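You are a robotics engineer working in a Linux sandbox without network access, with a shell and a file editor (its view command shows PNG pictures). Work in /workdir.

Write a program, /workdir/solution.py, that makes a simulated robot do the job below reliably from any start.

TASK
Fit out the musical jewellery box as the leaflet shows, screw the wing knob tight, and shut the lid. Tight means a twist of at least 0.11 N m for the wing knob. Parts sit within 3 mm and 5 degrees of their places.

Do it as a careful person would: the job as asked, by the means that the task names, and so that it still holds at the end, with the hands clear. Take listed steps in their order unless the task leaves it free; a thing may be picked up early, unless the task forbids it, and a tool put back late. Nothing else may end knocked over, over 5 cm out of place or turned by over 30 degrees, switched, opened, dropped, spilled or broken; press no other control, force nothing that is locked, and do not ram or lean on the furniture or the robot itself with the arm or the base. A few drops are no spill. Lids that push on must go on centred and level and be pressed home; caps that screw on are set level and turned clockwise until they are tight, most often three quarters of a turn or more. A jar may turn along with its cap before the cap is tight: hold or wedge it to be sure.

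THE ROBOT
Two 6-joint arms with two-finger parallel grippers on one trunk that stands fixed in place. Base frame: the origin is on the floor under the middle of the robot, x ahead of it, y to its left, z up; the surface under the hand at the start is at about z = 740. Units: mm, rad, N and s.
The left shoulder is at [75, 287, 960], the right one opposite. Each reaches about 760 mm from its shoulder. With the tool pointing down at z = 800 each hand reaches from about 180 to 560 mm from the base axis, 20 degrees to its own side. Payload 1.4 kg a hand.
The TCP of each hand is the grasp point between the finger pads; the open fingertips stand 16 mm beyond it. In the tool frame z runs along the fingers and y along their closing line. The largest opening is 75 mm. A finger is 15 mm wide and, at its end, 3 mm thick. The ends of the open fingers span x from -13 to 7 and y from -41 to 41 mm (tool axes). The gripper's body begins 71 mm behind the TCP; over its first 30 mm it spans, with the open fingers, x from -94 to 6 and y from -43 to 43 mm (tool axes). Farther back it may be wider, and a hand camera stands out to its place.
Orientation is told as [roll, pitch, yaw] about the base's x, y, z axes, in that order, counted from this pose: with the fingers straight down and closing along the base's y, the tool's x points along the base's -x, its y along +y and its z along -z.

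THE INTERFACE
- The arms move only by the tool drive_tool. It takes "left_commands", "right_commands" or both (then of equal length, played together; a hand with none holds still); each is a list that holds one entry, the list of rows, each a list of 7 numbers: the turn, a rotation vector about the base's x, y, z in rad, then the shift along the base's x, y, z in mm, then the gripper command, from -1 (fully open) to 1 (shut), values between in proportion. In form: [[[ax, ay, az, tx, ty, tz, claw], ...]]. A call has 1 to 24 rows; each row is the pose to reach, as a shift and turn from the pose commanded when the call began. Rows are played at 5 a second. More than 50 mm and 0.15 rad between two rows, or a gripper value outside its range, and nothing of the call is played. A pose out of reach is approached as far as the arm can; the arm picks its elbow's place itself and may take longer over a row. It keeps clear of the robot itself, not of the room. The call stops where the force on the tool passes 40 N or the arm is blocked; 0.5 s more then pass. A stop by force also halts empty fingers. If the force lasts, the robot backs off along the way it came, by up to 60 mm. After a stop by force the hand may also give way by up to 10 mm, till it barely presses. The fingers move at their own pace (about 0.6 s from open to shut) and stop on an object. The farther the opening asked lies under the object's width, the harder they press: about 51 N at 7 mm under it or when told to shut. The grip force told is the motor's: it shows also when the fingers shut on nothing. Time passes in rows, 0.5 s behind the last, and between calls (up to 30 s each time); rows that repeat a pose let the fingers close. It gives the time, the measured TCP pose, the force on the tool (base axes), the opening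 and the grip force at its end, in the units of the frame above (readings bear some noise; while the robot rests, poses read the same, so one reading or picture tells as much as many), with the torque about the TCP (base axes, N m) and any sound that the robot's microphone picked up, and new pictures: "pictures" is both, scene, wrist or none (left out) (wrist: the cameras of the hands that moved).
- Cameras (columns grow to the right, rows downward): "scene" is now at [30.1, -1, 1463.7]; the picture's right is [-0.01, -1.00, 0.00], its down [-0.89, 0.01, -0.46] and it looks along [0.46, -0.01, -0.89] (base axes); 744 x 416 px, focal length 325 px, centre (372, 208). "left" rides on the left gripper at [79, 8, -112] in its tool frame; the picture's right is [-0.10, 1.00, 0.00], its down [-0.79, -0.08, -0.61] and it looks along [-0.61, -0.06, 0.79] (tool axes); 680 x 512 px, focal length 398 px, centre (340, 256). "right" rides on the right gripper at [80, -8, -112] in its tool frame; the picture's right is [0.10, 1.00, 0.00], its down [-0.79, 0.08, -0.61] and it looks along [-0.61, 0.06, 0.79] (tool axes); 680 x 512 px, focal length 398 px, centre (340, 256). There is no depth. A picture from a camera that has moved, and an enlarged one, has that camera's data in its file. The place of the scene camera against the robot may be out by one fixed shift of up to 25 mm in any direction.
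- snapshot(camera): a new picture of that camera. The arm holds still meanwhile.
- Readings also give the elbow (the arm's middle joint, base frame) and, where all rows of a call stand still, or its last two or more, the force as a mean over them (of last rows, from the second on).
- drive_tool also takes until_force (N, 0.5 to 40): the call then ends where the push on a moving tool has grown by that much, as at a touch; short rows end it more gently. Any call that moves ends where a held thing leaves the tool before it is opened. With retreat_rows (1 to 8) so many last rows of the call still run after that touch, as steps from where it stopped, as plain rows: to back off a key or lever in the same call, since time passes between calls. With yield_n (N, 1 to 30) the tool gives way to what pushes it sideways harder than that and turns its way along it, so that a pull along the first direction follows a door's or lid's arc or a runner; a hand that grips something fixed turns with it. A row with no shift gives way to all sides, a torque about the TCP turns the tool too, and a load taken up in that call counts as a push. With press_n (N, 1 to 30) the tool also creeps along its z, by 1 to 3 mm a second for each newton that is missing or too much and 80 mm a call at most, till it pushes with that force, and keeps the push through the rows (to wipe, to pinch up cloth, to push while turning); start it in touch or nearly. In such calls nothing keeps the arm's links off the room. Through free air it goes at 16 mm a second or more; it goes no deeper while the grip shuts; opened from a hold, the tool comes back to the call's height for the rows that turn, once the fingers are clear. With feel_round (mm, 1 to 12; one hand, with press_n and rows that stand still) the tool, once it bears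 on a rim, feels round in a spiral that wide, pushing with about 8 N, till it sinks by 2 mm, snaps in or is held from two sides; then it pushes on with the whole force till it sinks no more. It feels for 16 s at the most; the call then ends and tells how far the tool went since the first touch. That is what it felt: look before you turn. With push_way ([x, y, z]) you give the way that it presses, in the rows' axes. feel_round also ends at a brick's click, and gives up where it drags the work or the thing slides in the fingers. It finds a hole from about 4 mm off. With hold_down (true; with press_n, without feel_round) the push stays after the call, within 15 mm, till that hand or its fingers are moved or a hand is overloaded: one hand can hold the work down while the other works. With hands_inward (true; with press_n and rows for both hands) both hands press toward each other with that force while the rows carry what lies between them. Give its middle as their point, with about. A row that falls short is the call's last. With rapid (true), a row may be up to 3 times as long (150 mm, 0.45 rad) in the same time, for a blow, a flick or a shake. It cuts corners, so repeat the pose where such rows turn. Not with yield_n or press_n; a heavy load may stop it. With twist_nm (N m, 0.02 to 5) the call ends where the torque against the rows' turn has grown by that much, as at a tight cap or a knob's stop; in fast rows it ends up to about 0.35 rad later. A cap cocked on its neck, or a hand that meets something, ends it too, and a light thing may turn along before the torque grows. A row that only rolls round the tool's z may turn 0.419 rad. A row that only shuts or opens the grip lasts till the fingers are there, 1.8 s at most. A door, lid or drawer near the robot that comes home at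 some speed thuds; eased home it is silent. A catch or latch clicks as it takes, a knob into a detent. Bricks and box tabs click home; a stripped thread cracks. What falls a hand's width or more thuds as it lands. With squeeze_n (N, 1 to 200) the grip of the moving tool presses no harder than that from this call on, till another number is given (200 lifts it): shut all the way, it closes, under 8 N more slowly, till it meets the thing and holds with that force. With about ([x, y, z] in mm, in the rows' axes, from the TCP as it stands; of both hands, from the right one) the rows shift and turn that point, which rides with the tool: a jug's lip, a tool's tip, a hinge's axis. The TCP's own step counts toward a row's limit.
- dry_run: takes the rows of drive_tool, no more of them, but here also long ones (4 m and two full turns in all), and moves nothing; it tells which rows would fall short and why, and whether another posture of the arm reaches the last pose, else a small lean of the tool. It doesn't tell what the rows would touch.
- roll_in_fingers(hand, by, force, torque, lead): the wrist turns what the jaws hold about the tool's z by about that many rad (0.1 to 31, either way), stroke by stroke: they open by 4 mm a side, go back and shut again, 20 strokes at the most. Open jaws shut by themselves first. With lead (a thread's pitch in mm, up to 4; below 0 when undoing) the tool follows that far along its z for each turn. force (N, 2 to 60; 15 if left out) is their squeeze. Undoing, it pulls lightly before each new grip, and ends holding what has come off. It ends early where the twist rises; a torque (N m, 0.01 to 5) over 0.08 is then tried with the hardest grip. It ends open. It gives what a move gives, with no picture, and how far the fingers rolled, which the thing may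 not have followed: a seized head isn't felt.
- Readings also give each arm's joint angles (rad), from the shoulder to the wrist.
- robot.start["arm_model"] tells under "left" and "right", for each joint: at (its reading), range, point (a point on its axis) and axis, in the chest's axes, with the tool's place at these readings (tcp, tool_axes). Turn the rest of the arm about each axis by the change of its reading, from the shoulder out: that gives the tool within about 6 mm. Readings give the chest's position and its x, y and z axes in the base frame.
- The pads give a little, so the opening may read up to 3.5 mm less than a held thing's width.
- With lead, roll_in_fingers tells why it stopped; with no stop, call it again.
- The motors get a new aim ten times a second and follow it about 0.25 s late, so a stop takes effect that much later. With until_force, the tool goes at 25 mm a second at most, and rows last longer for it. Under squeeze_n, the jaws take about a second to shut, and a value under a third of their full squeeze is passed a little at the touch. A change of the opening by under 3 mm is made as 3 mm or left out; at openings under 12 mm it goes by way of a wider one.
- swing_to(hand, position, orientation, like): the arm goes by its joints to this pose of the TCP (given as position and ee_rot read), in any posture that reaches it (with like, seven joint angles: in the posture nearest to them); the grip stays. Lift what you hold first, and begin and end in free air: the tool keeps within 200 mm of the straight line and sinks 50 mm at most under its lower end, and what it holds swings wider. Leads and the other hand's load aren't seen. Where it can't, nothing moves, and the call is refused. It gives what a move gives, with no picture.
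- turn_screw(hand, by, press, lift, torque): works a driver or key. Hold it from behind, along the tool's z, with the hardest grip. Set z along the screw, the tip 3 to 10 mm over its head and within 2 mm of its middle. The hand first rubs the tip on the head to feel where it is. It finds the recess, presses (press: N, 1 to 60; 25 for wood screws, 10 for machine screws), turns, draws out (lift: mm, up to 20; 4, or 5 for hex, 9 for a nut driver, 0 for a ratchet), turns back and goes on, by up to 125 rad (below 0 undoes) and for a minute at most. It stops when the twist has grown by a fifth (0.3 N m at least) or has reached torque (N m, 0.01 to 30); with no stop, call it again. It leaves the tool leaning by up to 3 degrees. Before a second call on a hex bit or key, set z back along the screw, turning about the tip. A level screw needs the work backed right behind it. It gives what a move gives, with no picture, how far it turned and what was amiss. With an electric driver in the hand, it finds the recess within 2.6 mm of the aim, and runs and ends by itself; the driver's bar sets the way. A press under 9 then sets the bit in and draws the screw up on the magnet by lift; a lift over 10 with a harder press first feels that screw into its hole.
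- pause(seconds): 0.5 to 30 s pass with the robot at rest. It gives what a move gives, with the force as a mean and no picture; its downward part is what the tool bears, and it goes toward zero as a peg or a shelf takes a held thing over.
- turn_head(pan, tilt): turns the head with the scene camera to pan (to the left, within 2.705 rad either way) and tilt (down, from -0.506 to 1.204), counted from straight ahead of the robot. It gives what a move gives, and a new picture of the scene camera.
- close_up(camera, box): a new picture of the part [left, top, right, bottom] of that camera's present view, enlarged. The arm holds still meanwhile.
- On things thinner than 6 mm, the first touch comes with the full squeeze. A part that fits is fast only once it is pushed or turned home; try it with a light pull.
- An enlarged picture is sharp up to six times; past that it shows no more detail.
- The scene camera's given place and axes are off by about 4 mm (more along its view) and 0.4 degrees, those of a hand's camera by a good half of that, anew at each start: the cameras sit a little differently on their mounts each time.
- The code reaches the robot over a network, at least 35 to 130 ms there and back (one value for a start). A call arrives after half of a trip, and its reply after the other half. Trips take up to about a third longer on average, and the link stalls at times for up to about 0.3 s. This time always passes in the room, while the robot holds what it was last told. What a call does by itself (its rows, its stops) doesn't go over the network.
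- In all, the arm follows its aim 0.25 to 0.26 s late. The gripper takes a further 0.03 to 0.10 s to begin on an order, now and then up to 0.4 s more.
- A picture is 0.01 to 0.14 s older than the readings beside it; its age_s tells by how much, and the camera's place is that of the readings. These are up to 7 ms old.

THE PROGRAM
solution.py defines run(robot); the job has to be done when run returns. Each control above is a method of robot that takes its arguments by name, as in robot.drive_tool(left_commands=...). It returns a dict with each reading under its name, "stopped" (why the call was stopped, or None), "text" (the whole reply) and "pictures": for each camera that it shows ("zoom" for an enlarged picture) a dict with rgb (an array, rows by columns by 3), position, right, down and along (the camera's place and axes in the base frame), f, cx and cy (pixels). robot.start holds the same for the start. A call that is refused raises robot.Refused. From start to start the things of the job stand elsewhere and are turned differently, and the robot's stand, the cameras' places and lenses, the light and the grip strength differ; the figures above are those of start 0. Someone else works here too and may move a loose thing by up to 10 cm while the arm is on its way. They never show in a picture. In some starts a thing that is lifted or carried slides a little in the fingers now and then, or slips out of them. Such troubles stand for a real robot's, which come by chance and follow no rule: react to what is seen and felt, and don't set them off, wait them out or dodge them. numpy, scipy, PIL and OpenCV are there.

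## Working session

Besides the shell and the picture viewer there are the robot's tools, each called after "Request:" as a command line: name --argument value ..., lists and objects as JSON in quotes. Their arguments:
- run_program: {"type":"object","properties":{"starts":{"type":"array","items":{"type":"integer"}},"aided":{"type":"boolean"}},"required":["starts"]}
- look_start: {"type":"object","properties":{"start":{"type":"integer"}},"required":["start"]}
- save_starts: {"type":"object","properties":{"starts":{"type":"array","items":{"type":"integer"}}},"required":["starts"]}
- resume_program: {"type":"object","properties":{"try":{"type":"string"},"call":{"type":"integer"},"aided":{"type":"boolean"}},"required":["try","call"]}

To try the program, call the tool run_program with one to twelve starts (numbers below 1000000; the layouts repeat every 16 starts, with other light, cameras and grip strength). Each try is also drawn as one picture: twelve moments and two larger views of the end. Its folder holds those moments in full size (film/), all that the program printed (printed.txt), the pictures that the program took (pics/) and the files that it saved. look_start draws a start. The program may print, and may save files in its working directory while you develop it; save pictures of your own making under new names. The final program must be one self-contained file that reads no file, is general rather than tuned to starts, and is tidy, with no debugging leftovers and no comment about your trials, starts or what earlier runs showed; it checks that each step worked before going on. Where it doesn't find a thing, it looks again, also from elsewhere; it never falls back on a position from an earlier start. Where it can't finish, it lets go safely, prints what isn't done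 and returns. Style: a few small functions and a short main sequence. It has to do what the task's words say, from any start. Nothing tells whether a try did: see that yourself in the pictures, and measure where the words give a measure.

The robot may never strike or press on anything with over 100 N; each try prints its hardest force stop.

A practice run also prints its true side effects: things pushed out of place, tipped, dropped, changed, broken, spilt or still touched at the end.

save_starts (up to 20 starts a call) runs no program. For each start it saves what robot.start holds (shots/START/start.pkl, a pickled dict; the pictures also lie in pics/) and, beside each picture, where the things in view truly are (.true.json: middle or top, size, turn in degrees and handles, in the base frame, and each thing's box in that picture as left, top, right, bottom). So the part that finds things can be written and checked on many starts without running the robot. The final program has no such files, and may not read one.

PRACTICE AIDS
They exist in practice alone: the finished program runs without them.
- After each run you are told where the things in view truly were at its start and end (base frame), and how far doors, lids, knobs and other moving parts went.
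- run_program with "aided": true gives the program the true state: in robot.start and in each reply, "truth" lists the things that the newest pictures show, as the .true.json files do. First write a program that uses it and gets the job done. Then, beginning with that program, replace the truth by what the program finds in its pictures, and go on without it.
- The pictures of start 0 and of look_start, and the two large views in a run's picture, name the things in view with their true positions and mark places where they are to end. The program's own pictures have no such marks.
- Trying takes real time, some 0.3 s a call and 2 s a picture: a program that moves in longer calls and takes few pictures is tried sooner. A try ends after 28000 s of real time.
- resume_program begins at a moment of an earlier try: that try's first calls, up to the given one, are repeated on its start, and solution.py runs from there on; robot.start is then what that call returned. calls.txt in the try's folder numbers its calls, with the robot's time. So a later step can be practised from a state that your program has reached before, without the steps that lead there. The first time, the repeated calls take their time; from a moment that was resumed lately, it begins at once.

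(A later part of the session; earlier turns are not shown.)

```bash
cd /workdir && cat src/d_models.py src/e_arm.py src/e_kit.py
```

```text
# ---------------------------------------------------------------- the gripper and the kit

TIP = 15.7
FINGER = ((TIP, -5.9, 6.2, 2.68), (-14.1, -27.6, 8.5, 6.1), (-51.3, -51.3, 8.5, 21.5), (-69, -64, 8.5, 21.6))
RAIL = block(-94, 4, -58, 58, -80, -66)
LENS = Shape([lathe([(35, -165), (55, -135), (55, -95), (35, -65)], 80, 0, 8)], 15)  # the room that the robot keeps round a camera


def fingers(gap, sections=FINGER):
    """Both fingers in the tool frame, from their sections: z, least x, greatest x and thickness."""
    rings = [[(x, gap / 2 + y, z) for x, y in ((a, 0), (b, 0), (b, thick), (a, 0.8 * thick))]
             for z, a, b, thick in sections]
    return [np.array(p + q) * (1, side, 1) for side in (1, -1) for p, q in zip(rings, rings[1:])]


@cache
def gripper(gap):
    """The fingers, and with some room to spare the rail, the wrist and the camera."""
    return Shape(fingers(gap) + [block(-96, 11, -gap / 2 - 26, gap / 2 + 26, -80, -66), block(-98, 10, -58, 58, -108, -76),
                                 lathe([(42, -108), (62, -140), (62, -240)], -44, 0, 10),
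                                 block(0, 108, -25, 25, -142, -106)], step=8)


HINGE = move(0, 67.45, 34)
BOX = Shape([block(-105, 105, -60, 60, 0, 6)]
            + [block(-112, 112, 60 * s, 67 * s, 0, 34) for s in BOTH]
            + [block(105 * s, 112 * s, -60, 60, 0, 34) for s in BOTH]
            + [block(a, b, 57 * s, 60 * s, 6, 31) for s in BOTH for a, b in ((-102, -38.2), (-31.8, 31.8), (38.2, 102))]
            + [block(102 * s, 105 * s, 3.2 * t, 60 * t, 6, 31) for s in BOTH for t in BOTH]
            + [lathe([(2.3, 6), (2.3, 13.3), (1.5, 17.3)], 21 * s, 37.5, 12) for s in BOTH]
            + [lathe([(1.8, 71.3 * s - 10), (1.8, 71.3 * s + 10)], 35, 67, 12)[:, ::-1] for s in BOTH], step=3)
LID = Shape([block(-112, 112, a, b, 0, 33) for a, b in ((-134.45, -127.55), (-7.3, -0.45))]
            + [block(105 * s, 112 * s, -127.55, -7.3, 0, 33) for s in BOTH]
            + [block(-105, 105, a, b, 29.6, 33) for a, b in ((-127.55, -117.6), (-17.5, -7.3))]
            + [block(95.2 * s, 105 * s, -117.6, -17.5, 29.6, 33) for s in BOTH], step=4)


def lid_at(angle):
    return HINGE @ turn('x', -angle)


@cache
def with_lid(angle):
    return joined((BOX, move()), (LID, lid_at(angle)))


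OPEN_BOX = with_lid(np.pi)
CONTENTS = Shape([block(-104, 104, -59, 59, 0, 37.5), block(-14, 14, 24, 51, 37.5, 60)], 10)
LONG_DIVIDER = Shape([plank([(-102.8, 0), (102.8, 0), (104.6, 1.8), (104.6, 12.5), (-104.6, 12.5), (-104.6, 1.8)]),
                      plank([(31.9, 12.5), (31.9, 23.5), (30.7, 26), (-30.7, 26), (-31.9, 23.5), (-31.9, 12.5)])]
                     + [plank([(38.1, 12.5), (104.6, 12.5), (104.6, 26), (39.3, 26), (38.1, 23.5)]) * (s, 1, 1)
                        for s in BOTH], step=1.5)
SHORT_DIVIDER = Shape([plank([(-59.5, 13.3), (59.5, 13.3), (59.5, 26), (-59.5, 26)])]
                      + [plank([(3, 0), (57.7, 0), (59.5, 1.8), (59.5, 13.3), (3, 13.3)]) * (s, 1, 1) for s in BOTH],
                      step=1.5)
RACK = Shape([block(-45, 45, -62.5, 62.5, 0, 8)]
             + [block(-45, 45, y + 3.1 * s, y + 9.1 * s, 8, 15) for y in (-45, 0, 45) for s in BOTH], step=3)
MOVEMENT = Shape([slab(56, 44, 2, [(0, 0), (0, 4)], 2), lathe([(13, 4), (13, 22), (12, 23)], 0, 8),
                  lathe([(2.55, 23), (2.55, 34), (1.7, 35)], 0, 8, 12),
                  lathe([(5.55, -16.7), (5.55, 16.7)], 11.7, -14.4, 16)[:, ::-1]]
                 + [disc(3, 21 * s, 8, 4) for s in BOTH]
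                 + [block(18.9 * s, 23.1 * s, -20, -9, 4, 22.9) for s in BOTH], step=1.5)
COVER = Shape([slab(62, 52.4, 2.2, [(0, 0), (0, 4.8)], 2), disc(3.4, 0, 8, 4.8)], step=1.5)
KNOB = Shape([lathe([(6, 0), (6, 12), (5, 13)]), disc(2.85, 0, 0, -0.05, 12), block(-8.5, 8.5, -2, 2, 13.1, 22)]
             + [lathe([(7.5, -2.03), (7.5, 2.03)], 8.5 * s, 18.5)[:, [0, 2, 1]] for s in BOTH], step=1)
ROLL = Shape([slab(20.7, 53, 2, [(0, 0), (0, 17.6)], 2), slab(20.7, 53.3, 9.5, [(0, 17.6)] + rounding(6, 31.5, 1), 3)],
             step=1.5, crease=170)
PILLOW = Shape([slab(62, 49, 8.8, rounding(6.1, 0, -1) + rounding(5.8, 34, 1), 3)], step=2)
PAD = Shape([slab(62, 51.8, 1, [(0, 0), (0, 29.2)], 2)]
            + [disc(1.95, 14.2 * i, 13.2 * j, 29.6, 8) for i in (-1.5, -0.5, 0.5, 1.5) for j in (-1, 0, 1)], step=2)
REST = Shape([slab(130, 60, 1.5, [(0, 0), (0, 5)], 1)], step=3)
LEAFLET = Shape([np.array([(x, y + k, z) for x in (-210, 210) for y, z in ((0, 0), (130, 265)) for k in (0, 4)], float)],
                step=5)
STAND = Shape([block(-200, 167, -430, 430, 805, 875)] + [lathe([(65, 875), (65, 1020)], 60, 300 * s, 12) for s in BOTH],
              step=15)


# ---------------------------------------------------------------- the arms

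SIDE = {'left': -1, 'right': 1}
LOW = np.array([-2.58, -1.53, 0.42, -1.535, 0.035, -2.059])
HIGH = np.array([3.01, 2.05, 3.05, 1.535, 3.106, 2.059])
STRETCHED = np.cos(LOW[2] - np.arctan2(60, 245))  # the cosine of the elbow's least bend
SLACK = np.array([0.0065, 0.018, 0.019, 0.015, 0.013, 0.014])  # rad by which friction holds a joint back
JOLT = np.array([0.003, 0.038, 0.022, 0.022, 0.016, 0.016])  # rad that a short jerk needs to stir a joint
YIELD = np.array([0.12, 0.6, 0.55, 0.55, 0.35, 0.45])  # the share of the rest of the jerk that the joint then moves
STIFFNESS = np.array([80e3, 80e3, 80e3, 10e3, 10e3, 10e3])  # N mm to the rad
WRIST_TO_TCP = move(44, 0, 166.25)


def links(side, q):
    """The frames of the elbow, the forearm's end, the wrist and the tool."""
    s = SIDE[side]
    elbow = move(60, -300 * s, 960) @ turn('z', s * q[0]) @ move(20) @ turn('y', q[1]) @ move(z=264) @ turn('y', q[2])
    forearm = elbow @ move(-60, 0, 245)
    wrist = forearm @ turn('y', q[3]) @ move(z=74) @ turn('x', s * (q[4] - np.pi / 2)) @ turn('z', s * q[5])
    return elbow, forearm, wrist, wrist @ WRIST_TO_TCP


def forward(side, q):
    return links(side, q)[-1]


def wrist_angles(side, swing, T):
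    """The pitch of the whole arm and the last two joint angles that give the tool the orientation of T."""
    s, B = SIDE[side], turn('z', -swing) @ T
    return (np.arctan2(B[0, 2], B[2, 2]) % (2 * np.pi), np.pi / 2 - s * np.arcsin(np.clip(B[1, 2], -1, 1)),
            s * np.arctan2(B[1, 0], B[1, 1]))


def joints(side, T):
    """The joint angles for a tool pose; out of reach, the elbow comes out below its range."""
    s, forearm = SIDE[side], np.hypot(60, 245)
    wrist = (T @ inv(WRIST_TO_TCP))[:3, 3] - (60, -300 * s, 960)
    swing = np.arctan2(wrist[1], wrist[0])
    pitch, lean, roll = wrist_angles(side, swing, T)
    out, up = np.hypot(*wrist[:2]) - 20 - 74 * np.sin(pitch), wrist[2] - 74 * np.cos(pitch)
    c = (out ** 2 + up ** 2 - 264 ** 2 - forearm ** 2) / (2 * 264 * forearm)
    bend = np.arccos(np.clip(c, -1, STRETCHED))
    shoulder = np.arctan2(out, up) - np.arctan2(forearm * np.sin(bend), 264 + forearm * np.cos(bend))
    elbow = bend + np.arctan2(60, 245)
    return np.array([s * swing, shoulder, elbow - 3 * max(c - STRETCHED, 0), pitch - shoulder - elbow, lean, roll])


def leeway(q):
    """How far the joints are from their limits; a stretched arm and a wrist that is bent square count as at theirs."""
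    return float(min((q - LOW).min(), (HIGH - q).min(), (q[2] - 0.55) / 2, (1.45 - abs(q[4] - np.pi / 2)) / 2))


def levers(side, q, point=move()):
    """For each joint, the shift and turn that it gives a point of the tool."""
    return np.array([between(forward(side, q) @ point, forward(side, q + d) @ point) for d in 1e-5 * np.eye(6)]) / 1e-5


def strain(side, q, force):
    """By how much the joints have to be aimed past q for the tool to push with this force."""
    return levers(side, q)[:, :3] @ force / STIFFNESS


# ---------------------------------------------------------------- the job

def pinch(x, y, z, across, width, approach=move()):
    """Fingertips that come down to a point of a thing and close across its x or y on that width."""
    return move(x, y, z) @ approach @ turn('z', np.pi / 2 * (across == 'x')) @ DOWN, width


def by_edges(x):
    """The pinches, that far from its middle, for a divider that lies flat."""
    return tuple(pinch(x * end, 1.3 * face, 13, 'y', 26, turn('x', face * np.pi / 2)) for end in BOTH for face in BOTH)


def by_faces(height):
    """The pinch for a block that lies on a side."""
    return (pinch(0, 0, height / 2, 'y', height, turn('x', np.pi / 2)),)


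@dataclass(frozen=True, eq=False)
class Kind:
    """How a sort of thing looks and how it is handled."""
    name: str
    shape: Shape
    colour: str = ''
    patch: float = 0  # the width of its patch of that colour
    share: float = 0  # of its silhouette that has the colour, at least
    merit: float = 0.47  # of a fit that is believed, at least
    pinches: tuple = ()
    squeeze: float = 50
    play: float = 0  # how far a pinch may be shifted along the pads
    odd_pinches: tuple = ()  # for where the plain ones can't be had
    stray_pinches: tuple = ()  # for when it has fallen
    entry: float = 25.5  # the height over its seat at which it has to be in line
    drop: float = 0  # the greatest height over its seat at which it may be let go
    proud: float = 4.5  # how far a corner may seem to stand up when it sits well
    twist: float = 0  # the turn that makes it fast on its seat
    tolls: tuple = (8, 8)  # the cost of a change of hands on the way to the table, and to its seat
    twofold: bool = False  # whether it looks the same after half a turn
    rests: tuple = (move(),)  # the ways in which it lies at the start
    plank: bool = False  # whether it is long and thin, and stands badly by itself


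@dataclass(eq=False)
class Thing:
    kind: Kind
    pose: np.ndarray = None  # None while it isn't known
    holder: 'Thing' = None  # the rack or the box that it is in
    slot: np.ndarray = None  # its pose on the holder
    lookout: tuple = None  # a hand, and its pose on the box, for a look at the thing in there
    fallen: bool = False  # whether it may lie in any way
    glimpses: tuple = ()  # places where it may be, while it isn't known
    failures: tuple = ()  # hands, each with a pose at which its work on the thing went wrong

    def lose(self, spot):
        """Takes note that the thing lies in some way near that spot."""
        self.pose, self.holder, self.fallen, self.glimpses = None, None, True, (spot,)

    def mislay(self):
        """Takes note that the thing isn't as it was thought to be."""
        if self.fallen and self.pose is not None:
            self.lose(self.pose)
        self.pose = None


SOFT = 5  # the squeeze for things that give
JEWEL_BOX = Kind('box', OPEN_BOX, 'walnut', 200, 0.3, 0.42)
LEAFLET_KIND = Kind('leaflet', LEAFLET)
DIVIDER_RACK = Kind('rack', RACK, 'wood', 110, 0.35)
PARTS_REST = Kind('rest', REST, 'wood', 60, 0.2, twofold=True)
LONG = Kind('long divider', LONG_DIVIDER, 'wood', 40, 0.4, 0.55, (pinch(0, 0, 12, 'y', 5.1),), play=14,
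            stray_pinches=by_edges(70), twofold=True, plank=True)
SHORT = Kind('short divider', SHORT_DIVIDER, 'wood', 40, 0.4, 0.55, tuple(pinch(27 * s, 0, 12, 'y', 5.1) for s in BOTH),
             play=12, stray_pinches=by_edges(30), twofold=True, plank=True)
WORKS = Kind('movement', MOVEMENT, 'brass', 35, 0.12, 0.47, (pinch(0, 8, 14, 'x', 26),), entry=11,
             odd_pinches=tuple(pinch(0, 8, 14, 'x', 26, turn('z', yaw)) for yaw in (-0.6, -0.3, 0.3, 0.6)),
             stray_pinches=(pinch(0, 0, 12, 'y', 41),))
PLATE = Kind('cover', COVER, 'brass', 50, 0.4, 0.55, (pinch(0, 0, 1, 'x', 62),), 25, 8, entry=12, drop=6, proud=2.8,
             rests=(move(z=14), move()), stray_pinches=(pinch(0, 0, 2.4, 'x', 62), pinch(0, 0, 2.4, 'y', 52.4),
                                                        *(pinch(22 * s, 0, 2.4, 'y', 4.8, turn('x', np.pi / 2)) for s in BOTH)))
BY_FOOT = [pinch(0, 0, 3, 'x', 12, turn('z', roll) @ move(y=10 * abs(roll) - 5) @ turn('x', -108 * DEG)) for roll in (0, -0.25, 0.25)]
WING_KNOB = Kind('wing knob', KNOB, 'steel', 25, 0.1, 0.43, (pinch(0, 0, 15.5, 'y', 4), BY_FOOT[0]), 30, odd_pinches=tuple(BY_FOOT[1:]),
                 entry=2.1, twist=80 * DEG, tolls=(14, np.inf), twofold=True, rests=(move(z=9.9) @ turn('x', 108 * DEG), move()))
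RING_ROLL = Kind('ring roll', ROLL, 'burgundy', 30, 0.4, 0.56, (pinch(0, 0, 19, 'y', 53), pinch(0, 0, 12, 'x', 20.7)),
                 SOFT, stray_pinches=by_faces(31.5), drop=17, twofold=True)
CUSHION = Kind('pillow', PILLOW, 'cream', 50, 0.25, 0.6, (pinch(0, 0, 19, 'y', 49), pinch(0, 0, 19, 'x', 62)),
               SOFT, 18, stray_pinches=by_faces(34), drop=16, twofold=True)
EARRING_PAD = Kind('earring pad', PAD, 'black', 55, 0.5, 0.5, (pinch(0, 0, 19, 'y', 51.8), pinch(0, 0, 19, 'x', 62)),
                   SOFT, 18, stray_pinches=by_faces(29.2), drop=16, twofold=True)

FLOOR, BAY = 6.2, 69.8  # the height of the box's floor, and how far out the middles of its end bays lie
SEATS = [(LONG, move(z=FLOOR)), *((SHORT, flat(35 * s, 0, np.pi / 2, FLOOR)) for s in BOTH), (WORKS, move(0, 29.5, FLOOR)),
         (PLATE, move(0, 29.5, 29.2)), (WING_KNOB, move(0, 37.5, 39.1)),
         *((RING_ROLL, move(x - BAY, -29.7, FLOOR)) for x in (-21.3, 21.3, 0)), (EARRING_PAD, move(BAY, -29.7, FLOOR)),
         *((CUSHION, move(BAY * s, 29.7, FLOOR)) for s in (-1, 1))]


def laden(thing, things):
    """The shape of a thing together with the dividers that are in it."""
    riders = [(t.kind.shape, t.slot) for t in things if t.holder is thing and t.kind.plank]
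    return joined((thing.kind.shape, move()), *riders) if riders else thing.kind.shape


def kit():
    """The things on the table, the box first."""
    rack = Thing(DIVIDER_RACK)
    return [Thing(JEWEL_BOX), Thing(LEAFLET_KIND), rack,
            *(Thing(kind, holder=rack, slot=move(0, y, 8.05)) for kind, y in ((LONG, 45), (SHORT, 0), (SHORT, -45))),
            *map(Thing, (PARTS_REST, PLATE, WORKS, CUSHION, CUSHION, EARRING_PAD, *[RING_ROLL] * 3, WING_KNOB))]
```

```bash
cd /workdir && cat src/f_hand.py src/g_find.py
```

```text
class Trouble(Exception):
    """A step went wrong, and things may no longer be where they were."""


class Link:
    """The robot, with its latest readings."""

    def __init__(self, robot):
        self.robot, self.state = robot, robot.start

    def call(self, name, **arguments):
        try:
            reply = getattr(self.robot, name)(**arguments)
        except self.robot.Refused as refusal:
            raise Trouble(f'{name} was refused: {refusal}')
        if 'left_position' in reply:
            self.state = reply
        return reply


class Hand:
    """One arm with its camera.

    The joints stick and give, so they are aimed past their goals. The tool lies off its readings; what
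    the camera shows of that is kept as an offset of the wrist's joints and a shift."""

    def __init__(self, link, side):
        self.link, self.side = link, side
        self.aim, self.in_step, self.claw, self.learnt = self.read, True, -1.0, False
        self.offset, self.shift, self.jolt = np.zeros(6), np.zeros(3), np.array([JOLT, JOLT])
        self.mount = inv(self.read) @ View(link.state['pictures'][side]).pose
        self.load = self.held = None  # the thing in the fingers and its pose in the tool frame
        self.grasped, self.width = None, 0.0  # that pose as it was meant, and the width that is pinched

    def reading(self, name):
        return self.link.state[f'{self.side}_{name}']

    @property
    def read(self):
        T = move(*self.reading('position'))
        T[:3, :3] = Rotation.from_euler('xyz', self.reading('ee_rot')).as_matrix()
        return T @ DOWN

    @property
    def q(self):
        return joints(self.side, self.read)

    @property
    def gap(self):
        return self.reading('finger_gap')

    @property
    def pose(self):
        return self.place(self.q)

    @property
    def form(self):
        """The shape of the load, which may be squashed between the fingers."""
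        kind = self.load.kind
        return squashed(kind.shape, abs(self.held[1, :3]).argmax(), round(self.gap / self.width, 2) if kind.squeeze == SOFT else 1)

    def place(self, q):
        return move(*self.shift) @ forward(self.side, q + self.offset)

    def solve(self, T):
        return joints(self.side, move(*-self.shift) @ T) - self.offset

    def correct(self, T):
        """Takes note that the tool truly is at T."""
        q = self.q
        self.offset[3:] = np.array(wrist_angles(self.side, SIDE[self.side] * q[0], T)) - q[3:] - (q[1] + q[2], 0, 0)
        self.shift += T[:3, 3] - self.pose[:3, 3]

    def resync(self):
        """After a move that was cut short, agrees with the robot again on the commanded pose; needs free air."""
        if not self.in_step:
            self.aim = self.read
            self.link.call('swing_to', hand=self.side, position=self.reading('position'), orientation=self.reading('ee_rot'))
            self.in_step = True

    def drive(self, poses, **options):
        """One call that takes the tool through these commanded poses."""
        rows = [[*np.roll(between(self.aim, T), 3).tolist(), self.claw] for T in poses]
        reply = self.link.call('drive_tool', **{f'{self.side}_commands': [rows]}, **options)
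        fault = reply['stopped'] or next((reply[key] for key in reply if 'out of reach' in key), None)
        self.aim, self.in_step = (self.read, False) if fault else (poses[-1], self.in_step)
        gone = 'left the tool' in str(fault)
        if self.load and (gone or self.gap < 0.5 * self.width):
            thing, self.load = self.load, None
            thing.lose(self.pose @ self.held)
            raise Trouble(f'the {thing.kind.name} has slipped out')
        if fault and not gone:
            raise Trouble(f'a move was cut short: {fault}')

    def play(self, aims):
        """Takes the arm through these aims for its joints."""
        poses = [off_stand(forward(self.side, np.clip(q, LOW + 0.005, HIGH - 0.005)), self.gap) for q in aims]
        while poses:
            rows = [self.aim]
            while poses and len(rows) < 25:
                d = between(rows[-1], poses[0])
                n = int(max(norm(d[:3]) / 48, norm(d[3:]) / 0.145)) + 1
                rows.append(nudge(rows[-1], d / n) if n > 1 else poses.pop(0))
            self.drive(rows[1:])

    def follow(self, path, press=0.0):
        """Follows a path of joint angles, aiming ahead by what friction holds back, and to press down with so many N."""
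        path = np.array(path)
        if (path < LOW - 0.04).any() or (path > HIGH + 0.04).any():
            raise Trouble(f'the {self.side} hand does not reach there')
        ahead = path[np.minimum(np.arange(len(path)) + 2, len(path) - 1)] - np.vstack([self.q, path[:-1]])
        aims = path + 0.85 * SLACK * np.clip(ahead / 0.002, -1, 1) + [strain(self.side, q, (0, 0, -press)) for q in path]
        self.play([*aims, aims[-1]])

    def glide(self, T, step=10.0, press=0.0):
        """Goes to T along a straight line, at most step mm a row."""
        start = self.pose
        d = between(start, T)
        n = int(max(norm(d[:3]) / step, norm(d[3:]) / (0.005 * step))) + 1
        self.follow([self.solve(nudge(start, d * (k + 1) / n)) for k in range(n)], press)

    def tap(self, error, point):
        """Moves a point of the tool by a few mm with one jerk, too short for a sticking joint to slip far."""
        q, weights = self.q, np.array([1, 1, 0.7, 45, 45, 80])
        effects = levers(self.side, q, point) * weights
        wanted = np.linalg.solve(effects @ effects.T + np.diag([10, 10, 90, 10, 10, 10]) ** 2, effects @ (error * weights))
        wanted *= min(1, 0.014 / (abs(wanted).max() + 1e-9))
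        way = np.sign(wanted) * (abs(wanted) * np.linalg.norm(effects, axis=1) > 0.25)
        side = (way < 0).astype(int), np.arange(6)
        jerk = way * (self.jolt[side] + abs(wanted) / YIELD)
        while norm(between(self.aim, forward(self.side, q + jerk))[:3]) > 47.5 and jerk[1:3].any():
            jerk[1 + (abs(jerk[2]) > 0)] = 0
        self.play([q + jerk, q])
        self.jolt[side] += 0.55 * abs(np.sign(jerk)) * way * (q + wanted - self.q) / np.maximum(YIELD, 0.3)
        self.jolt = np.clip(self.jolt, JOLT - 0.016, JOLT + 0.014)

    def settle(self, T, within, point=move(z=TIP), over=(0, 0)):
        """Taps a point of the tool to within so many mm of its place at T, or of the shoulder's arc at these heights over it."""
        for count in range(12):
            error, arc = between(self.pose @ point, T @ point), levers(self.side, self.q, point)[1]
            error += arc / arc[2] * np.clip(-error[2], *over)
            if norm(error * (1, 1, 0.4, 15, 15, 60)) < within * (1 + 0.04 * count):
                break
            self.tap(error, point)

    def dip(self, depth, point):
        """Lowers the tool by the shoulder alone; the other joints stick, so that it keeps to a known arc."""
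        q = self.q
        swing = np.eye(6)[1] * (np.sign(depth) * SLACK[1] - depth / levers(self.side, q, point)[1, 2])
        self.play([q + share * swing for share in (0.4, 0.55, 0.7, 0.85, 1, 1)])

    def peck(self, place, point, over=5):
        """Lowers a point of the tool lightly through a place from over it; gives the height over there at which it comes to rest."""
        def height():
            return (self.pose @ point - place)[2, 3]

        if height() < over - 1:
            self.dip(height() - over - 3, point)
        self.settle(place @ inv(point), 0.45, point, (over - 1, over + 6))
        before = between(place, self.pose @ point)  # dev
        self.dip(height() + np.clip(-levers(self.side, self.q, point)[1, 2] / 36, 8, 14), point)
        note('peck', before, between(place, self.pose @ point), self.reading('contact_force')[2], self.reading('torque'))
        return height()

    def rise(self, height, back=0):
        """Draws the tool back and up, and in or out as far as the arm needs for that."""
        ways = [move(*apply(turn('z', SIDE[self.side] * self.q[0]), (-inward, 0, share * height))) @ self.pose @ move(z=-share * back)
                for share in (1, 0.6, 0.3, 0) for inward in (0, 15, -15, 35, -35, 70)]
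        self.glide(max(ways, key=lambda M: min(leeway(self.solve(M)), 0)), 8)

    def grip(self, gap, squeeze=200):
        """Sets the fingers and waits till they have come to rest."""
        self.claw = float(np.clip(1 - gap / 37.5, -1, 1))
        for _ in range(7):
            before = self.gap
            self.drive([self.aim], squeeze_n=squeeze)
            if abs(self.gap - gap) < 1.5 or abs(self.gap - before) < 0.4 and self.reading('finger_force') > 0.3 * min(squeeze, 20):
                break

    def slacken(self):
        """Takes the strain off the joints."""
        self.play([self.q])

    def look(self):
        """A view from the camera, posed in the tool frame, with the fingers masked."""
        view = View(self.link.call('snapshot', camera=self.side)['pictures'][self.side])
        view.pose = self.mount
        view.mask = ~ndimage.maximum_filter(view.silhouette(Shape(fingers(self.gap + 3.5) + [RAIL], 50), np.eye(4)), 9)
        return view

    def anchored(self, view):
        """That view posed in the base frame, where the robot's stand may hide things."""
        view.pose, view.blockers = self.pose @ self.mount, [(STAND, move(*self.shift), 3)]
        return view

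    def seize(self, thing, hold):
        self.slacken()
        self.grip(0, thing.kind.squeeze)
        note('seize', self.gap, hold.width)
        if not hold.width * (0.6 if thing.kind.squeeze == SOFT else 0.92) - 2.5 < self.gap < hold.width + 4:
            thing.mislay()
            raise Trouble(f'the fingers missed the {thing.kind.name}')
        self.load, self.held, self.grasped, self.width = thing, inv(hold.askew), inv(hold.grasp), hold.width

    def check_load(self, view):
        """Sees how the load sits in the fingers; bare steel may not show against the table."""
        T, support = locate(view, self.form, self.grasped, (2, 0.5, 1.5, 0.012, 0.012 if self.load.kind.plank else 0.04, 0.02, 0.6), 6,
                            [np.zeros(6), between(self.grasped, self.held)])
        if support < 0.5:
            slid, better = locate(view, self.form, self.held, (6, 0.5, 5, 0.02, 0.15, 0.03, 0.6), 12,
                                  [(0, 0, 0, 0, angle, 0) for angle in (0, -0.2, 0.2)])
            note('slid', support, better, between(self.grasped, slid))
            if better > max(support + 0.12, 0.35):
                self.grasped, T, support = slid, slid, better
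        note('held', support, between(self.grasped, T))
        if support > 0.25:
            self.held = T
        elif self.load.kind.colour != 'steel':
            raise Trouble(f'the {self.load.kind.name} has slipped')

    def calibrate(self, views):
        """Finds how the camera sits on its mount from views of the open fingers."""
        shape, spread = Shape(fingers(75, FINGER[:3]), 1.5, 170), (3, 3, 3, 0.01, 0.01, 0.01)
        for view in views:
            view.pose, view.mask = self.mount, np.ones_like(view.mask)
            view.blockers = [(Shape([block(-70, 20, -70, 70, -60, -46)], 50), np.eye(4), 0)]
        guesses = [np.eye(4)] + [T for view in views for T in slide_onto(view, shape, np.eye(4), 6, grain=0.6, keep=2)]
        fits = [refine(views, shape, T, spread, (8, 6, 4, 3, 2, 2), np.eye(4)) for T in guesses]
        self.mount = inv(max(fits, key=lambda fit: fit[1])[0]) @ self.mount


# ---------------------------------------------------------------- finding things on the table

AREA = (130, 870, -700, 500)  # the part of the table that is searched: least and greatest x and y
SCALE = 1.25  # pixels to the mm in a plan


def plan_of(views, rise=0.0):
    """Joins views from one spot into a picture that looks straight down; unseen pixels are masked."""
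    x0, x1, y0, y1 = AREA
    eye, size = views[0].eye + (0, 0, rise), (int((y1 - y0) * SCALE), int((x1 - x0) * SCALE))
    picture = dict(rgb=np.zeros((*size[::-1], 3), np.uint8), f=SCALE * (eye[2] - TABLE), position=eye,
                   cx=SCALE * (y1 - eye[1]), cy=SCALE * (x1 - eye[0]),
                   right=(0, -1, 0), down=(-1, 0, 0), along=(0, 0, -1))
    ground = View(picture).on_level(np.mgrid[:size[0], :size[1]].T, TABLE)
    seen = np.zeros(len(ground), bool)
    for view in views:
        uv = view.project(ground - (0, 0, rise)).astype(np.float32)
        new = view.shows(ground - (0, 0, rise), 0) & ~seen
        warped = cv2.remap(view.rgb, uv.reshape(*size[::-1], 2), None, cv2.INTER_CUBIC)
        picture['rgb'].reshape(-1, 3)[new] = warped.reshape(-1, 3)[new]
        seen |= new
    plan = View(picture)
    plan.mask = seen.reshape(size[::-1])
    return plan


def hues(plan):
    """Masks of the pixels that have each colour of the kit, judged against the grey of the table around them."""
    light = plan.tone.mean(-1)
    slope = np.hypot(*np.gradient(cv2.GaussianBlur(light, (0, 0), 0.7)))
    detail = slope > max(0.02, 4.5 * np.median(slope[plan.mask]))
    plain = plan.mask & ~ndimage.maximum_filter(detail, 9) & (np.ptp(plan.tone, axis=2) < 0.3) & (light > 4.2)
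    usual = np.median(plan.tone[plain], axis=0)
    plain &= abs(light - usual.mean()) < 0.35
    weight = cv2.blur(plain.astype(np.float32), (251, 251))[..., None] + 0.05
    d = plan.tone - usual - cv2.blur((plan.tone - usual) * plain[..., None], (251, 251)) / weight
    light, red, yellow = d.mean(-1), d[..., 0] - d[..., 1], d[..., 1] - d[..., 2]
    found = dict(burgundy=(red > 0.45) & (yellow < 0.1), walnut=(red > 0.25) & (light < -0.25) & (yellow < 0.7),
                 cream=(light > 0.1) & (red < 0.13) & (yellow > 0.04) & (yellow < 0.3),
                 black=(light < -0.6) & (abs(red) < 0.2) & (abs(yellow) < 0.3),
                 brass=(yellow > np.clip(2 * red, 0.28, 0.65)) | ((light > 0.35) & (red > 0.06) & (yellow > 0.14)),
                 wood=(abs(light) < 0.6) & (red > 0.1) & (red < 0.35) & (yellow > 0.18) & (yellow < 0.6),
                 bare=plain, steel=detail & ndimage.minimum_filter((abs(red) < 0.12) & (abs(yellow) < 0.15), 9))
    return {name: mask & plan.mask for name, mask in found.items()}


def seeds(mask, width, share, count):
    """The middles of the patches, about that many mm wide, that hold at least that share of the mask."""
    size = int(width * SCALE / 3)
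    dense = cv2.resize(mask.astype(np.float32), None, fx=1 / 3, fy=1 / 3, interpolation=cv2.INTER_AREA)
    dense = cv2.GaussianBlur(dense, (0, 0), size / 3)
    peaks = np.argwhere((dense == ndimage.maximum_filter(dense, size)) & (dense > 0.6 * share))
    return [3 * p[::-1] + 1 for p in sorted(peaks, key=lambda p: -dense[tuple(p)])[:count]]


def sightings(plan, colour, kind, shape, rests, doubt=2.0):
    """The poses in which the plan shows this shape, best first, each with its merit; doubt is that of the height."""
    found = []
    for rest in rests:
        corners = apply(rest, shape.corners)
        middle = (corners.min(0) + corners.max(0)) / 2
        lying = move(*-middle[:2]) @ rest
        centred = Shape([apply(lying, s) for s in shape.solids], max(1.0, shape.radius / 25), shape.crease)
        grain = max(0.9, centred.radius / 28)
        turns = np.arange(0, 180 if kind.twofold and rest[2, 2] > 0.9 else 360, 2.2 * grain / centred.radius / DEG) * DEG
        reaches = (round(2.5 * grain + 2), round(1.5 * grain + 2), round(grain + 2), 3, 2)
        for pixel in seeds(colour, kind.patch, kind.share, int(3 + 300 / kind.patch)):
            x, y, _ = plan.on_level(pixel, TABLE + middle[2])[0]
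            fits = [refine([plan], centred, T, (8, 8, doubt, 0.01, 0.01, 0.1), reaches)[:2]
                    for T in slide_onto(plan, centred, flat(x, y, 0), 0.6 * max(centred.radius, kind.patch), turns,
                                        grain, 5)]
            for T, support in sorted(fits, key=lambda fit: -fit[1])[:1]:
                shown = len(outline(plan, centred, T)[0]) / len(centred.edges(apply(inv(T), plan.eye)))
                inside = plan.silhouette(centred, T) & plan.mask
                if shown > 0.35 and colour[inside].mean() > kind.share:
                    found.append((support * shown ** 0.2, flat(*T[:2, 3], heading(T), T[2, 3]) @ lying))
    return sorted(found, key=lambda item: -item[0])


def leaflet_behind(plan, box):
    """The pose of the leaflet's foot, which stands across the table beyond the box."""
    foot, x = Shape([LEAFLET.corners * (1, 0.3, 0.3)], step=5), apply(box, OPEN_BOX.corners)[:, 0].max()
    guesses = slide_onto(plan, foot, flat(x + 50, box[1, 3], 0), 150, np.arange(-105, -74, 2.5) * DEG, 4, 20)
    fits = [refine([plan], foot, T, (8, 8, 1, 0.003, 0.003, 0.1))[:2] for T in guesses if T[0, 3] > x - 10]
    return max(fits, key=lambda fit: fit[1], default=[flat(x + 20, box[1, 3], -np.pi / 2)])[0]


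def scene_views(link):
    """Enlarged views from the head that tile the table."""
    whole = View(link.call('turn_head', pan=0, tilt=1.0)['pictures']['scene'])
    uv = whole.project(np.array([(x, y, TABLE) for x in (AREA[0] + 40, AREA[1]) for y in AREA[2:]]))
    low, high = np.maximum(uv.min(0), 0), np.minimum(uv.max(0), whole.size)
    counts = np.ceil((high - low) / (whole.size * whole.f / 1200 - 2)).astype(int)
    cell = ((high - low) / counts / whole.size).max() * whole.size + 2
    corners = product(*(np.linspace(a, b, n) for a, b, n in zip(low, high - cell, counts)))
    return [View(link.call('close_up', camera='scene', box=[*corner, *(corner + cell)])['pictures']['zoom'])
            for corner in corners]


def head_view(link, points):
    """An enlarged view from the head that takes in these points."""
    whole = View(link.call('turn_head', pan=0, tilt=1.0)['pictures']['scene'])
    uv = whole.project(points)
    cell = min(1, ((np.ptp(uv, axis=0) + 40) / whole.size).max()) * whole.size
    corner = np.clip((uv.min(0) + uv.max(0) - cell) / 2, 0, whole.size - cell)
    return View(link.call('close_up', camera='scene', box=[*corner, *(corner + cell)])['pictures']['zoom'])


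def scene_plan(views, rise):
    """The plan of the table from the head's views, raised by that much, without the robot's dark stand."""
    plan = plan_of(views, rise)
    dark = (plan.tone[:, int(150 * SCALE):int(850 * SCALE)].mean(-1) < 4.3).mean(1) > 0.8
    dark[:int((AREA[1] - 270) * SCALE)] = False
    if dark.any():
        plan.mask[dark.argmax() - 3:, :int((AREA[3] + 510) * SCALE)] = False
    return plan


def ways_to_lie(shape):
    """The poses of a shape on each face of its convex hull, but its top, that it can come to rest on."""
    hull, rests = ConvexHull(shape.corners), []
    faces, numbers = np.unique(hull.equations.round(3), axis=0, return_inverse=True)
    a, b, c = shape.corners[hull.simplices].swapaxes(0, 1)
    areas = np.bincount(numbers, np.linalg.norm(np.cross(b - a, c - a), axis=1))
    for face in faces[(areas > 0.3 * areas.max()) & (faces[:, 2] < 0.5)]:
        rests.append(move(z=-face[3]))
        rests[-1][:3, :3] = Rotation.align_vectors([0, 0, -1], face[:3])[0].as_matrix()
    return rests


def stray(plan, views, kind, spot):
    """The merit and the pose of the best fit of a thing that lies anyhow in or on the box, near a spot."""
    def merit(T, support):
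        inside = plan.silhouette(shape, T)
        shown = min(len(outline(view, shape, T)[0]) / len(shape.edges(apply(inv(T), view.eye))) for view in views)
        return support * shown ** 0.3 * (0.5 + 0.5 * min(1, colour[inside].sum() / (kind.share * inside.sum() + 1)))

    shape, colour, spread, guesses = kind.shape, hues(plan)[kind.colour], (8, 8, 8, 0.3, 0.3, 0.2), []
    coarse = Shape(shape.solids, max(1.0, shape.radius / 25), shape.crease)
    grain = max(1.2, shape.radius / 28)
    for rest in (move(), *(rest for rest in ways_to_lie(shape) if rest[2, 2] < 0.9)):
        corners = apply(rest, shape.corners)
        half, centred = np.ptp(corners, axis=0) / 2, move(*-(corners.min(0) + corners.max(0)) / 2) @ rest
        tips = [(19, turn(axis, s * min(0.5, 13 / half[k]))) for k, axis in enumerate('yx') for s in BOTH]
        for height, tip in [(FLOOR, move()), (32.2, move()), *tips]:
            posed = Shape([apply(tip @ centred, solid) for solid in coarse.solids], coarse.step, coarse.crease)
            turns = np.arange(0, 2 * np.pi, 2.2 * grain / posed.radius)
            guesses += [T @ tip @ centred for T in slide_onto(plan, posed, flat(*spot[:2, 3], 0, TABLE + height + half[2]), 55, turns, grain, 4)]
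    fits = sorted((refine(views[:1], shape, T, spread, (10, 6, 4, 3))[:2] for T in guesses), key=lambda fit: -merit(*fit))
    along = [move(*(views[0].eye - T[:3, 3]) * share) @ T for T, _ in fits[:12] for share in np.linspace(-0.09, 0.09, 7)]
    fits = [refine(views, shape, T, spread, (9, 6, 4, 3, 2, 2))[:2] for T in along]
    return max(((merit(*fit), fit[0]) for fit in fits), key=lambda fit: fit[0], default=(0, None))


def borne(T, things):
    """Whether the cover at T is as high as it has to be there: on the pegs of the rest, or else on the table."""
    return all((abs(apply(inv(rest.pose), T[:3, 3])[:2]) < (65, 30)).all() == (T[2, 3] > TABLE + 9)
               for rest in things if rest.kind is PARTS_REST and rest.pose is not None)


def find(plan, things):
    """Gives a pose to each thing without one that the plan shows; holders come before what lies on them."""
    colours, taken = hues(plan), np.zeros(plan.mask.shape, bool)
    for thing in sorted(things, key=lambda thing: (thing.pose is None, thing.fallen)):
        kind = thing.kind
        if thing.pose is None and thing.holder and thing.holder.pose is not None:
            thing.pose = thing.holder.pose @ thing.slot
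        if thing.pose is None and kind is LEAFLET_KIND and things[0].pose is not None:
            thing.pose = leaflet_behind(plan, things[0].pose)
        if thing.pose is None and not thing.holder and kind.colour:
            shape = laden(thing, things)
            rests = [*kind.rests, *(ways_to_lie(shape) if thing.fallen else [])]
            found = sightings(plan, colours[kind.colour] & ~taken, kind, shape, rests)
            thing.pose = next((T for merit, T in found if merit > kind.merit and (kind is not PLATE or borne(T, things))), None)
            for merit, T in found[:3]:
                if merit > 0.6 * kind.merit and all(norm((T - M)[:2, 3]) > 30 for M in thing.glimpses):
                    thing.glimpses += (T,)
        if thing.pose is not None and kind is not PARTS_REST:
            taken |= ndimage.maximum_filter(plan.silhouette(kind.shape, thing.pose), 5 if kind.colour == 'wood' else 11)
    return colours['bare'] | taken


def known_ground(plan, known, things):
    """Points of the table, among the things on it, with nothing unknown around them."""
    room = ndimage.distance_transform_edt(ndimage.binary_closing(known, iterations=8)) / SCALE
    points = np.array(list(product(range(260, 520, 20), range(-460, 420, 20))), float)
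    hull = ConvexHull(np.vstack([apply(thing.pose, thing.kind.shape.corners)[:, :2] for thing in things])).equations
    col, row = plan.project(np.c_[points, np.full(len(points), TABLE)]).astype(int).T
    return points[(room[row, col] > 45) & ((points @ hull[:, :2].T + hull[:, 2]).max(1) < -15)]
```

```bash
cd /workdir && cat src/h_plan.py src/i_bench.py
```

```text
# ---------------------------------------------------------------- planning

LIFT = 70.0  # how high things are raised to be carried


def tilt(T):
    """The angle between the tool and straight down."""
    return np.arccos(np.clip(-T[2, 2], -1, 1))


def bearing(hand, T):
    """The direction in which T lies from the hand's shoulder."""
    return np.arctan2(T[1, 3] + 300 * SIDE[hand.side], T[0, 3] - 60)


def nearness(T, gap, obstacles):
    """About how near the gripper at T comes to the obstacles, up to 12 mm."""
    hand, least = gripper(round(gap)), 12
    for shape, pose in obstacles:
        M = inv(pose) @ T
        corners = apply(M, hand.corners)
        if (corners.min(0) < shape.high + 12).all() and (corners.max(0) > shape.low - 12).all():
            least = min(least, shape.distance(apply(M, hand.points)), hand.distance(apply(inv(M), shape.points)))
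    return least


def clearance(T, gap, obstacles):
    """The same, but none if the gripper meets the table."""
    return nearness(T, gap, obstacles) if apply(T, gripper(round(gap)).corners)[:, 2].min() > TABLE + 0.5 else 0


def off_stand(T, gap):
    """T, moved ahead as far as it takes to keep off the robot's stand, where a call would end."""
    while nearness(T, gap, [(STAND, move())]) < 4:
        T = move(2) @ T
    return T


def effort(hand, T, heights=(0, LIFT)):
    """How awkward it is for the hand to work at these heights over T; infinite where it can't."""
    room = min(leeway(hand.solve(raised(T, height))) for height in heights)
    if room < (0.015 if hand.load else 0.05):
        return np.inf
    free = min(clearance(raised(T, height + 8), 40, [(STAND, move(*hand.shift + (12, 0, 0)))]) for height in heights)
    return (0.1 / room) ** 2 + (tilt(T) / 0.6) ** 2 + (2 - free / 6) ** 2


def skeleton(hand, poses):
    """Balls along the arm, the camera and the fingers, as rows of place and radius, with the tool at these poses."""
    chains = np.array([np.c_[[*(frame[:3, 3] for frame in links(hand.side, hand.solve(T))[:3]),
                              *apply(T, [(80, 0, -115), (-44, 0, -100), (0, 0, 0)])], (55, 55, 55, 50, 50, 25)] for T in poses])
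    return np.linspace(chains[:, :-1], chains[:, 1:], 5)[1:].reshape(-1, 4)


def route(hand, T, obstacles):
    """A path of joint angles to T that keeps up and, by bowing in, clear of the obstacles."""
    corners = gripper(round(hand.gap)).corners
    if hand.load:
        corners = np.vstack([corners, apply(hand.held, hand.load.kind.shape.corners)])
    start, goal = hand.q, hand.solve(T)
    floor = min(TABLE + LIFT + 10, *(apply(M, corners)[:, 2].min() for M in (hand.pose, T)))
    n = int(max(np.abs(goal - start) / (0.075, 0.07, 0.07, 0.1, 0.1, 0.11))) + 3
    shares = [0.6 * t + 0.4 * t * t * (3 - 2 * t) for t in np.arange(1, n + 1) / n]
    for inward, upward in ((0, 0), (0, 40), (50, 0), (-50, 40), (110, 20), (-100, 90), (170, 60)):
        path = []
        for share in shares:
            q, bow = start + (goal - start) * share, np.sin(np.pi * share)
            M = hand.place(q)
            M = move(*apply(turn('z', SIDE[hand.side] * q[0]), (-inward * bow, 0, upward * bow))) @ M
            path.append(np.clip(hand.solve(raised(M, max(0, floor - apply(M, corners)[:, 2].min()))), LOW, HIGH))
        if all(clearance(hand.place(q), hand.gap, obstacles) > min(10, 40 * (1 - share), 40 * share) - 1
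               for q, share in zip(path, shares)):
            return path
    raise Trouble(f'there is no free way for the {hand.side} hand')


class Bench:
    """The robot at the table, with what it knows of the things there."""

    def __init__(self, robot):
        self.link, self.things = Link(robot), kit()
        self.hands = [Hand(self.link, side) for side in SIDE]
        self.box, self.ground = self.things[0], np.zeros((0, 2))
        self.rise = None  # how much higher the head is than it is told to be
        self.home = None  # where the box stood, once it has been drawn away from there

    def other(self, hand):
        return self.hands[hand is self.hands[0]]

    def holding(self, thing):
        return next((hand for hand in self.hands if hand.load is thing), None)

    def contents(self):
        """The things that have been fitted into the box."""
        return [thing for thing in self.things if thing.holder is self.box and not thing.fallen]

    def seated(self, kind, seat):
        return next((t for t in self.contents() if t.kind is kind and norm((t.slot - seat)[:2, 3]) < 5), None)

    def standing(self, *without):
        """The things that stand somewhere known, but for these."""
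        return [thing for thing in self.things if thing.pose is not None and thing not in without and not self.holding(thing)]

    def missing(self):
        return [thing for thing in self.things if thing.pose is None and not self.holding(thing)]

    def obstacles(self, hand, *without):
        return [(STAND, move(*hand.shift))] + [(thing.kind.shape, thing.pose) for thing in self.standing(*without)]

    def spots(self, thing, count):
        """Some points of the table, well apart, where there is room for the thing."""
        others, chosen = self.standing(thing), []
        taken = np.vstack([apply(t.pose, t.kind.shape.points[::3])[:, :2] for t in others])
        free = [p for p in self.ground if np.linalg.norm(taken - p, axis=1).min() > thing.kind.shape.radius + 14
                and not any((abs(apply(inv(self.box.pose), (*p, TABLE))[:2] - (0, y)) < (112, 67)).all() for y in (0, 135))]
        for p in sorted(free, key=lambda p: norm((p[0] - 340, (abs(p[1]) - 170) / 2))):
            if len(chosen) < count and all(norm(p - q) > 90 for q in chosen):
                chosen.append(p)
        return chosen

    def place(self, thing, pose):
        """Takes note of where a thing is, and with it what is in it."""
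        thing.pose = pose
        for part in self.things:
            if part.holder is thing:
                part.pose = None if pose is None else pose @ part.slot

    def go(self, hand, T):
        other = self.other(hand)
        hand.resync()
        hand.follow(route(hand, T, self.obstacles(hand) + [(gripper(round(other.gap)), other.pose), (LENS, other.pose)]))

    def park(self, *hands):
        for hand in hands:
            s = SIDE[hand.side]
            T = flat(180, -520 * s, -0.9 * s, 980) @ turn('y', -0.45) @ DOWN
            if norm(between(hand.pose, T)[:3]) > 50:
                self.go(hand, T)

    def reach(self, hand, T):
        """Brings the hand over T, with the other one out of its way."""
        self.park(self.other(hand))
        self.go(hand, raised(T, LIFT))
        hand.jolt = (hand.jolt + JOLT) / 2

    def survey(self):
        """Finds the things anew from the head, and then the hands' errors."""
        self.park(*self.hands)
        views = scene_views(self.link)
        if self.rise is None:
            plan = scene_plan(views, 0)
            boxes = sightings(plan, hues(plan)['walnut'], JEWEL_BOX, OPEN_BOX, JEWEL_BOX.rests, 20)
            if not boxes:
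                raise Trouble('the box is not to be seen')
            self.rise = TABLE - boxes[0][1][2, 3]
        for thing in self.standing():
            if thing.kind is not LEAFLET_KIND:
                thing.pose, thing.glimpses = None, (thing.pose,)
        plan = scene_plan(views, self.rise)
        known = find(plan, [thing for thing in self.things if not self.holding(thing)])
        note('survey', [t.kind.name for t in self.things if t.pose is None])
        if self.box.pose is None:
            raise Trouble('the box is not to be seen')
        self.ground = known_ground(plan, known, self.standing())
        for hand in self.hands:
            if not hand.load:
                self.learn(hand)

    def learn(self, hand):
        """Finds, over the box, how the camera sits and how far the hand lies off its readings."""
        box = self.box.pose
        poses = (flat(*box[:2, 3], bearing(hand, box), 900) @ move(-back) @ turn('y', -lean) @ DOWN
                 for back, lean in ((70, 0.2), (130, 0.5), (190, 0.8)))
        T = next((T for T in poses if leeway(hand.solve(T)) > 0), None)
        if T is None:
            return
        self.park(self.other(hand))
        hand.grip(75)
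        self.go(hand, T)
        if not hand.learnt:
            hand.calibrate([View(self.link.robot.start['pictures'][hand.side]), hand.look()])
        T, support = locate(hand.anchored(hand.look()), laden(self.box, self.things), box, (20, 20, 20, 0.06, 0.06, 0.06), 40,
                            [(0, 0, z, 0, 0, yaw) for z in (-12, 12) for yaw in (-0.07, 0, 0.07)])
        note('learn', hand.side, support, between(box, T))
        if support > 0.45:
            hand.correct(box @ inv(T) @ hand.pose)
            hand.learnt = True
        elif not hand.learnt:
            self.place(self.box, None)
            raise Trouble('the box is not where it was')

    def peer(self, spot):
        """Looks for the missing things round a spot of the table, if a free hand gets there."""
        ways, (x, y) = [], spot[:2, 3]
        for hand in (hand for hand in self.hands if not hand.load):
            poses = [flat(x, y, bearing(hand, spot)) @ move(-75 * lean) @ turn('y', -lean) for lean in (0, 0.4, 0.8)]
            poses += [flat(x + 60, y, yaw) for yaw in (-1.5, 1.5)]
            ways += [(effort(hand, T, [LIFT]) + 0.3 * (k > 2), hand, T) for k, M in enumerate(poses) for T in [raised(M, 20) @ DOWN]
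                     if clearance(raised(T, LIFT), 75, self.obstacles(hand)) > 5]
        cost, hand, T = min(ways, key=lambda way: way[0], default=[np.inf] * 3)
        if cost < np.inf:
            self.reach(hand, T)
            plan = plan_of([hand.anchored(hand.look())])
            rows, columns = np.indices(plan.mask.shape)
            plan.mask &= np.hypot(columns - plan.centre[0], rows - plan.centre[1]) < 1.9 * plan.f
            find(plan, [thing for thing in self.things if not self.holding(thing)])
            note('scan', hand.side, T[:2, 3].round(), [t.kind.name for t in self.things if t.pose is None])

    def rummage(self, thing):
        """Looks from two sides for a thing that has fallen over the box, passing over the edges of what is known there."""
        spot, views = thing.glimpses[0], []
        if (abs(apply(inv(self.box.pose), spot[:3, 3])[:2]) > (135, 90)).any():
            return
        ways = [(hand, flat(*spot[:2, 3], bearing(hand, spot), TABLE + 45) @ move(-75 * lean) @ turn('y', -lean) @ turn('z', roll) @ DOWN)
                for hand in self.hands if not hand.load for lean in (0, 0.35, 0.7) for roll in (0, -0.7, 0.7, -1.4, 1.4)]
        for hand, T in sorted((way for way in ways if effort(*way, [LIFT]) < 6), key=lambda way: effort(*way, [LIFT]) - abs(way[1][1, 0])):
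            if len(views) < 2 and all(norm((raised(T, LIFT) @ hand.mount)[:3, 3] - view.eye) > 75 for view in views):
                hand.grip(75)
                self.reach(hand, T)
                views.append(hand.anchored(self.sight(hand, self.box, 15)))
        plans = [plan_of([view]) for view in views[:1]]
        known = [(BOX, self.box.pose)] + [(part.kind.shape, part.pose) for part in self.contents()]
        for view in plans + views:
            view.blockers += [(shape, T, -1) for shape, T in known]
            drawn = np.zeros(view.mask.shape, bool)
            drawn[tuple(np.vstack([outline(view, *item)[2] for item in known]).round().astype(int).T[::-1])] = True
            view.mask = view.mask & ~ndimage.binary_dilation(drawn, iterations=2 + (view in views))
        merit, T = stray(*plans, views, thing.kind, spot) if views else (0, None)
        note('rummage', thing.kind.name, merit, between(self.box.pose, T) if merit else '')
        if merit > 0.3:
            thing.holder, thing.slot, thing.pose = self.box, inv(self.box.pose) @ T, T

    def look_round(self):
        """Looks for whatever is missing: in the box if it fell there, then from the head."""
        for thing in self.missing():
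            if thing.fallen and thing.glimpses and self.box.pose is not None:
                self.rummage(thing)
        if self.missing():
            self.survey()

    def search(self, sought):
        """Looks closely where anything is glimpsed, then under the robot's stand and elsewhere, till one of these things is found."""
        raster = [move(x, y) for x, step in ((200, 100), (380, 150), (520, 150)) for y in range(450, -451, -step)]
        seen = []
        while all(thing.pose is None for thing in sought) and len(seen) < 40:
            spots = [T for T in sum(((thing.holder or thing).glimpses for thing in sought), ()) + tuple(raster)
                     if all(norm((T - M)[:2, 3]) > 40 for M in seen)]
            if not spots:
                break
            seen.append(spots[0])
            self.peer(spots[0])
        for thing in sought:
            thing.glimpses = thing.glimpses[:thing.fallen]

    def fetchable(self, kind):
        """The handiest loose thing of this kind, but first one that is held or has fallen; looks for it if need be."""
        loose = [thing for thing in self.things if thing.kind is kind and thing not in self.contents()]
        for thing in filter(self.holding, loose):
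            return thing
        sought = [thing for thing in loose if thing.fallen] or loose
        if all(thing.pose is None for thing in sought):
            self.look_round()
            self.search(sought)
        found = [thing for thing in sought if thing.pose is not None]
        if not found:
            sought[0].fallen = not kind.plank or sought[0].fallen
            raise Trouble(f'no {kind.name} is to be seen')
        return min(found, key=lambda thing: norm((thing.pose - self.box.pose)[:2, 3]))

    def sight(self, hand, thing, reach):
        """Looks at a thing that stands level; mends its place, the hand's height and tilt, and the pose of the load."""
        view = hand.look()
        near = [t for t in self.standing() if t.kind.colour and norm((t.pose - thing.pose)[:2, 3]) < 130]
        if hand.load:
            view.blockers = [(t.kind.shape, inv(hand.pose) @ t.pose, -1) for t in near]
            hand.check_load(view)
        hand.anchored(view).blockers += [(hand.form, hand.pose @ hand.held, 2)] if hand.load else []
        view.blockers += [(t.kind.shape, t.pose, 1.5) for t in near if t is not thing and not (t.holder is thing and t.kind.plank)]
        T, support = thing.pose, 0
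        for doubt in (reach, reach + 15):
            if support < 0.55:
                spread = np.array([0, 0, 0.5, 0.003, 0.003, 0]) + doubt * np.array([1, 1, 0.15, 0.0005, 0.0005, 0.005])
                M, merit = locate(view, laden(thing, self.things), thing.pose, spread, doubt)
                if merit > support + 0.1 * (support > 0.35):
                    T, support = M, merit
        note('sight', thing.kind.name, support, between(thing.pose, T))
        if support < (0.4 if thing is self.box else 0.35):
            thing.mislay()
            self.place(thing, None)
            raise Trouble(f'the {thing.kind.name} is not where it was')
        self.place(thing, nudge(thing.pose, between(thing.pose, T) * (1, 1, 0, 0, 0, 1)))
        hand.correct(thing.pose @ inv(T) @ hand.pose)
        return view

    def inspect(self, hand, part, reach=4):
        """The pose in which the hand's camera sees a part in the box, and how well that is borne out."""
        view = hand.anchored(self.sight(hand, self.box, 6))
        view.blockers += [(BOX, self.box.pose, -1)] + [(t.kind.shape, t.pose, 0.5) for t in self.contents() if t is not part]
        if part.kind.twist:
            variants = [(0, 0, 0, 0, 0, yaw) for yaw in np.radians(range(-90, 90, 18))]
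        else:
            tipping = part.pose[:3, 1] / part.kind.shape.radius
            variants = [(0, 0, z, *way * z * tipping) for z in (0, 6, 13) for way in (BOTH if part.kind.plank and z else [0])]
        T, support = locate(view, part.kind.shape, part.pose, (1.5, 1.5, 3, 0.03, 0.03, 0.05 + part.kind.twist, 0.6), reach, variants)
        note('inspect', part.kind.name, support, between(part.pose, T))
        return T, support
```

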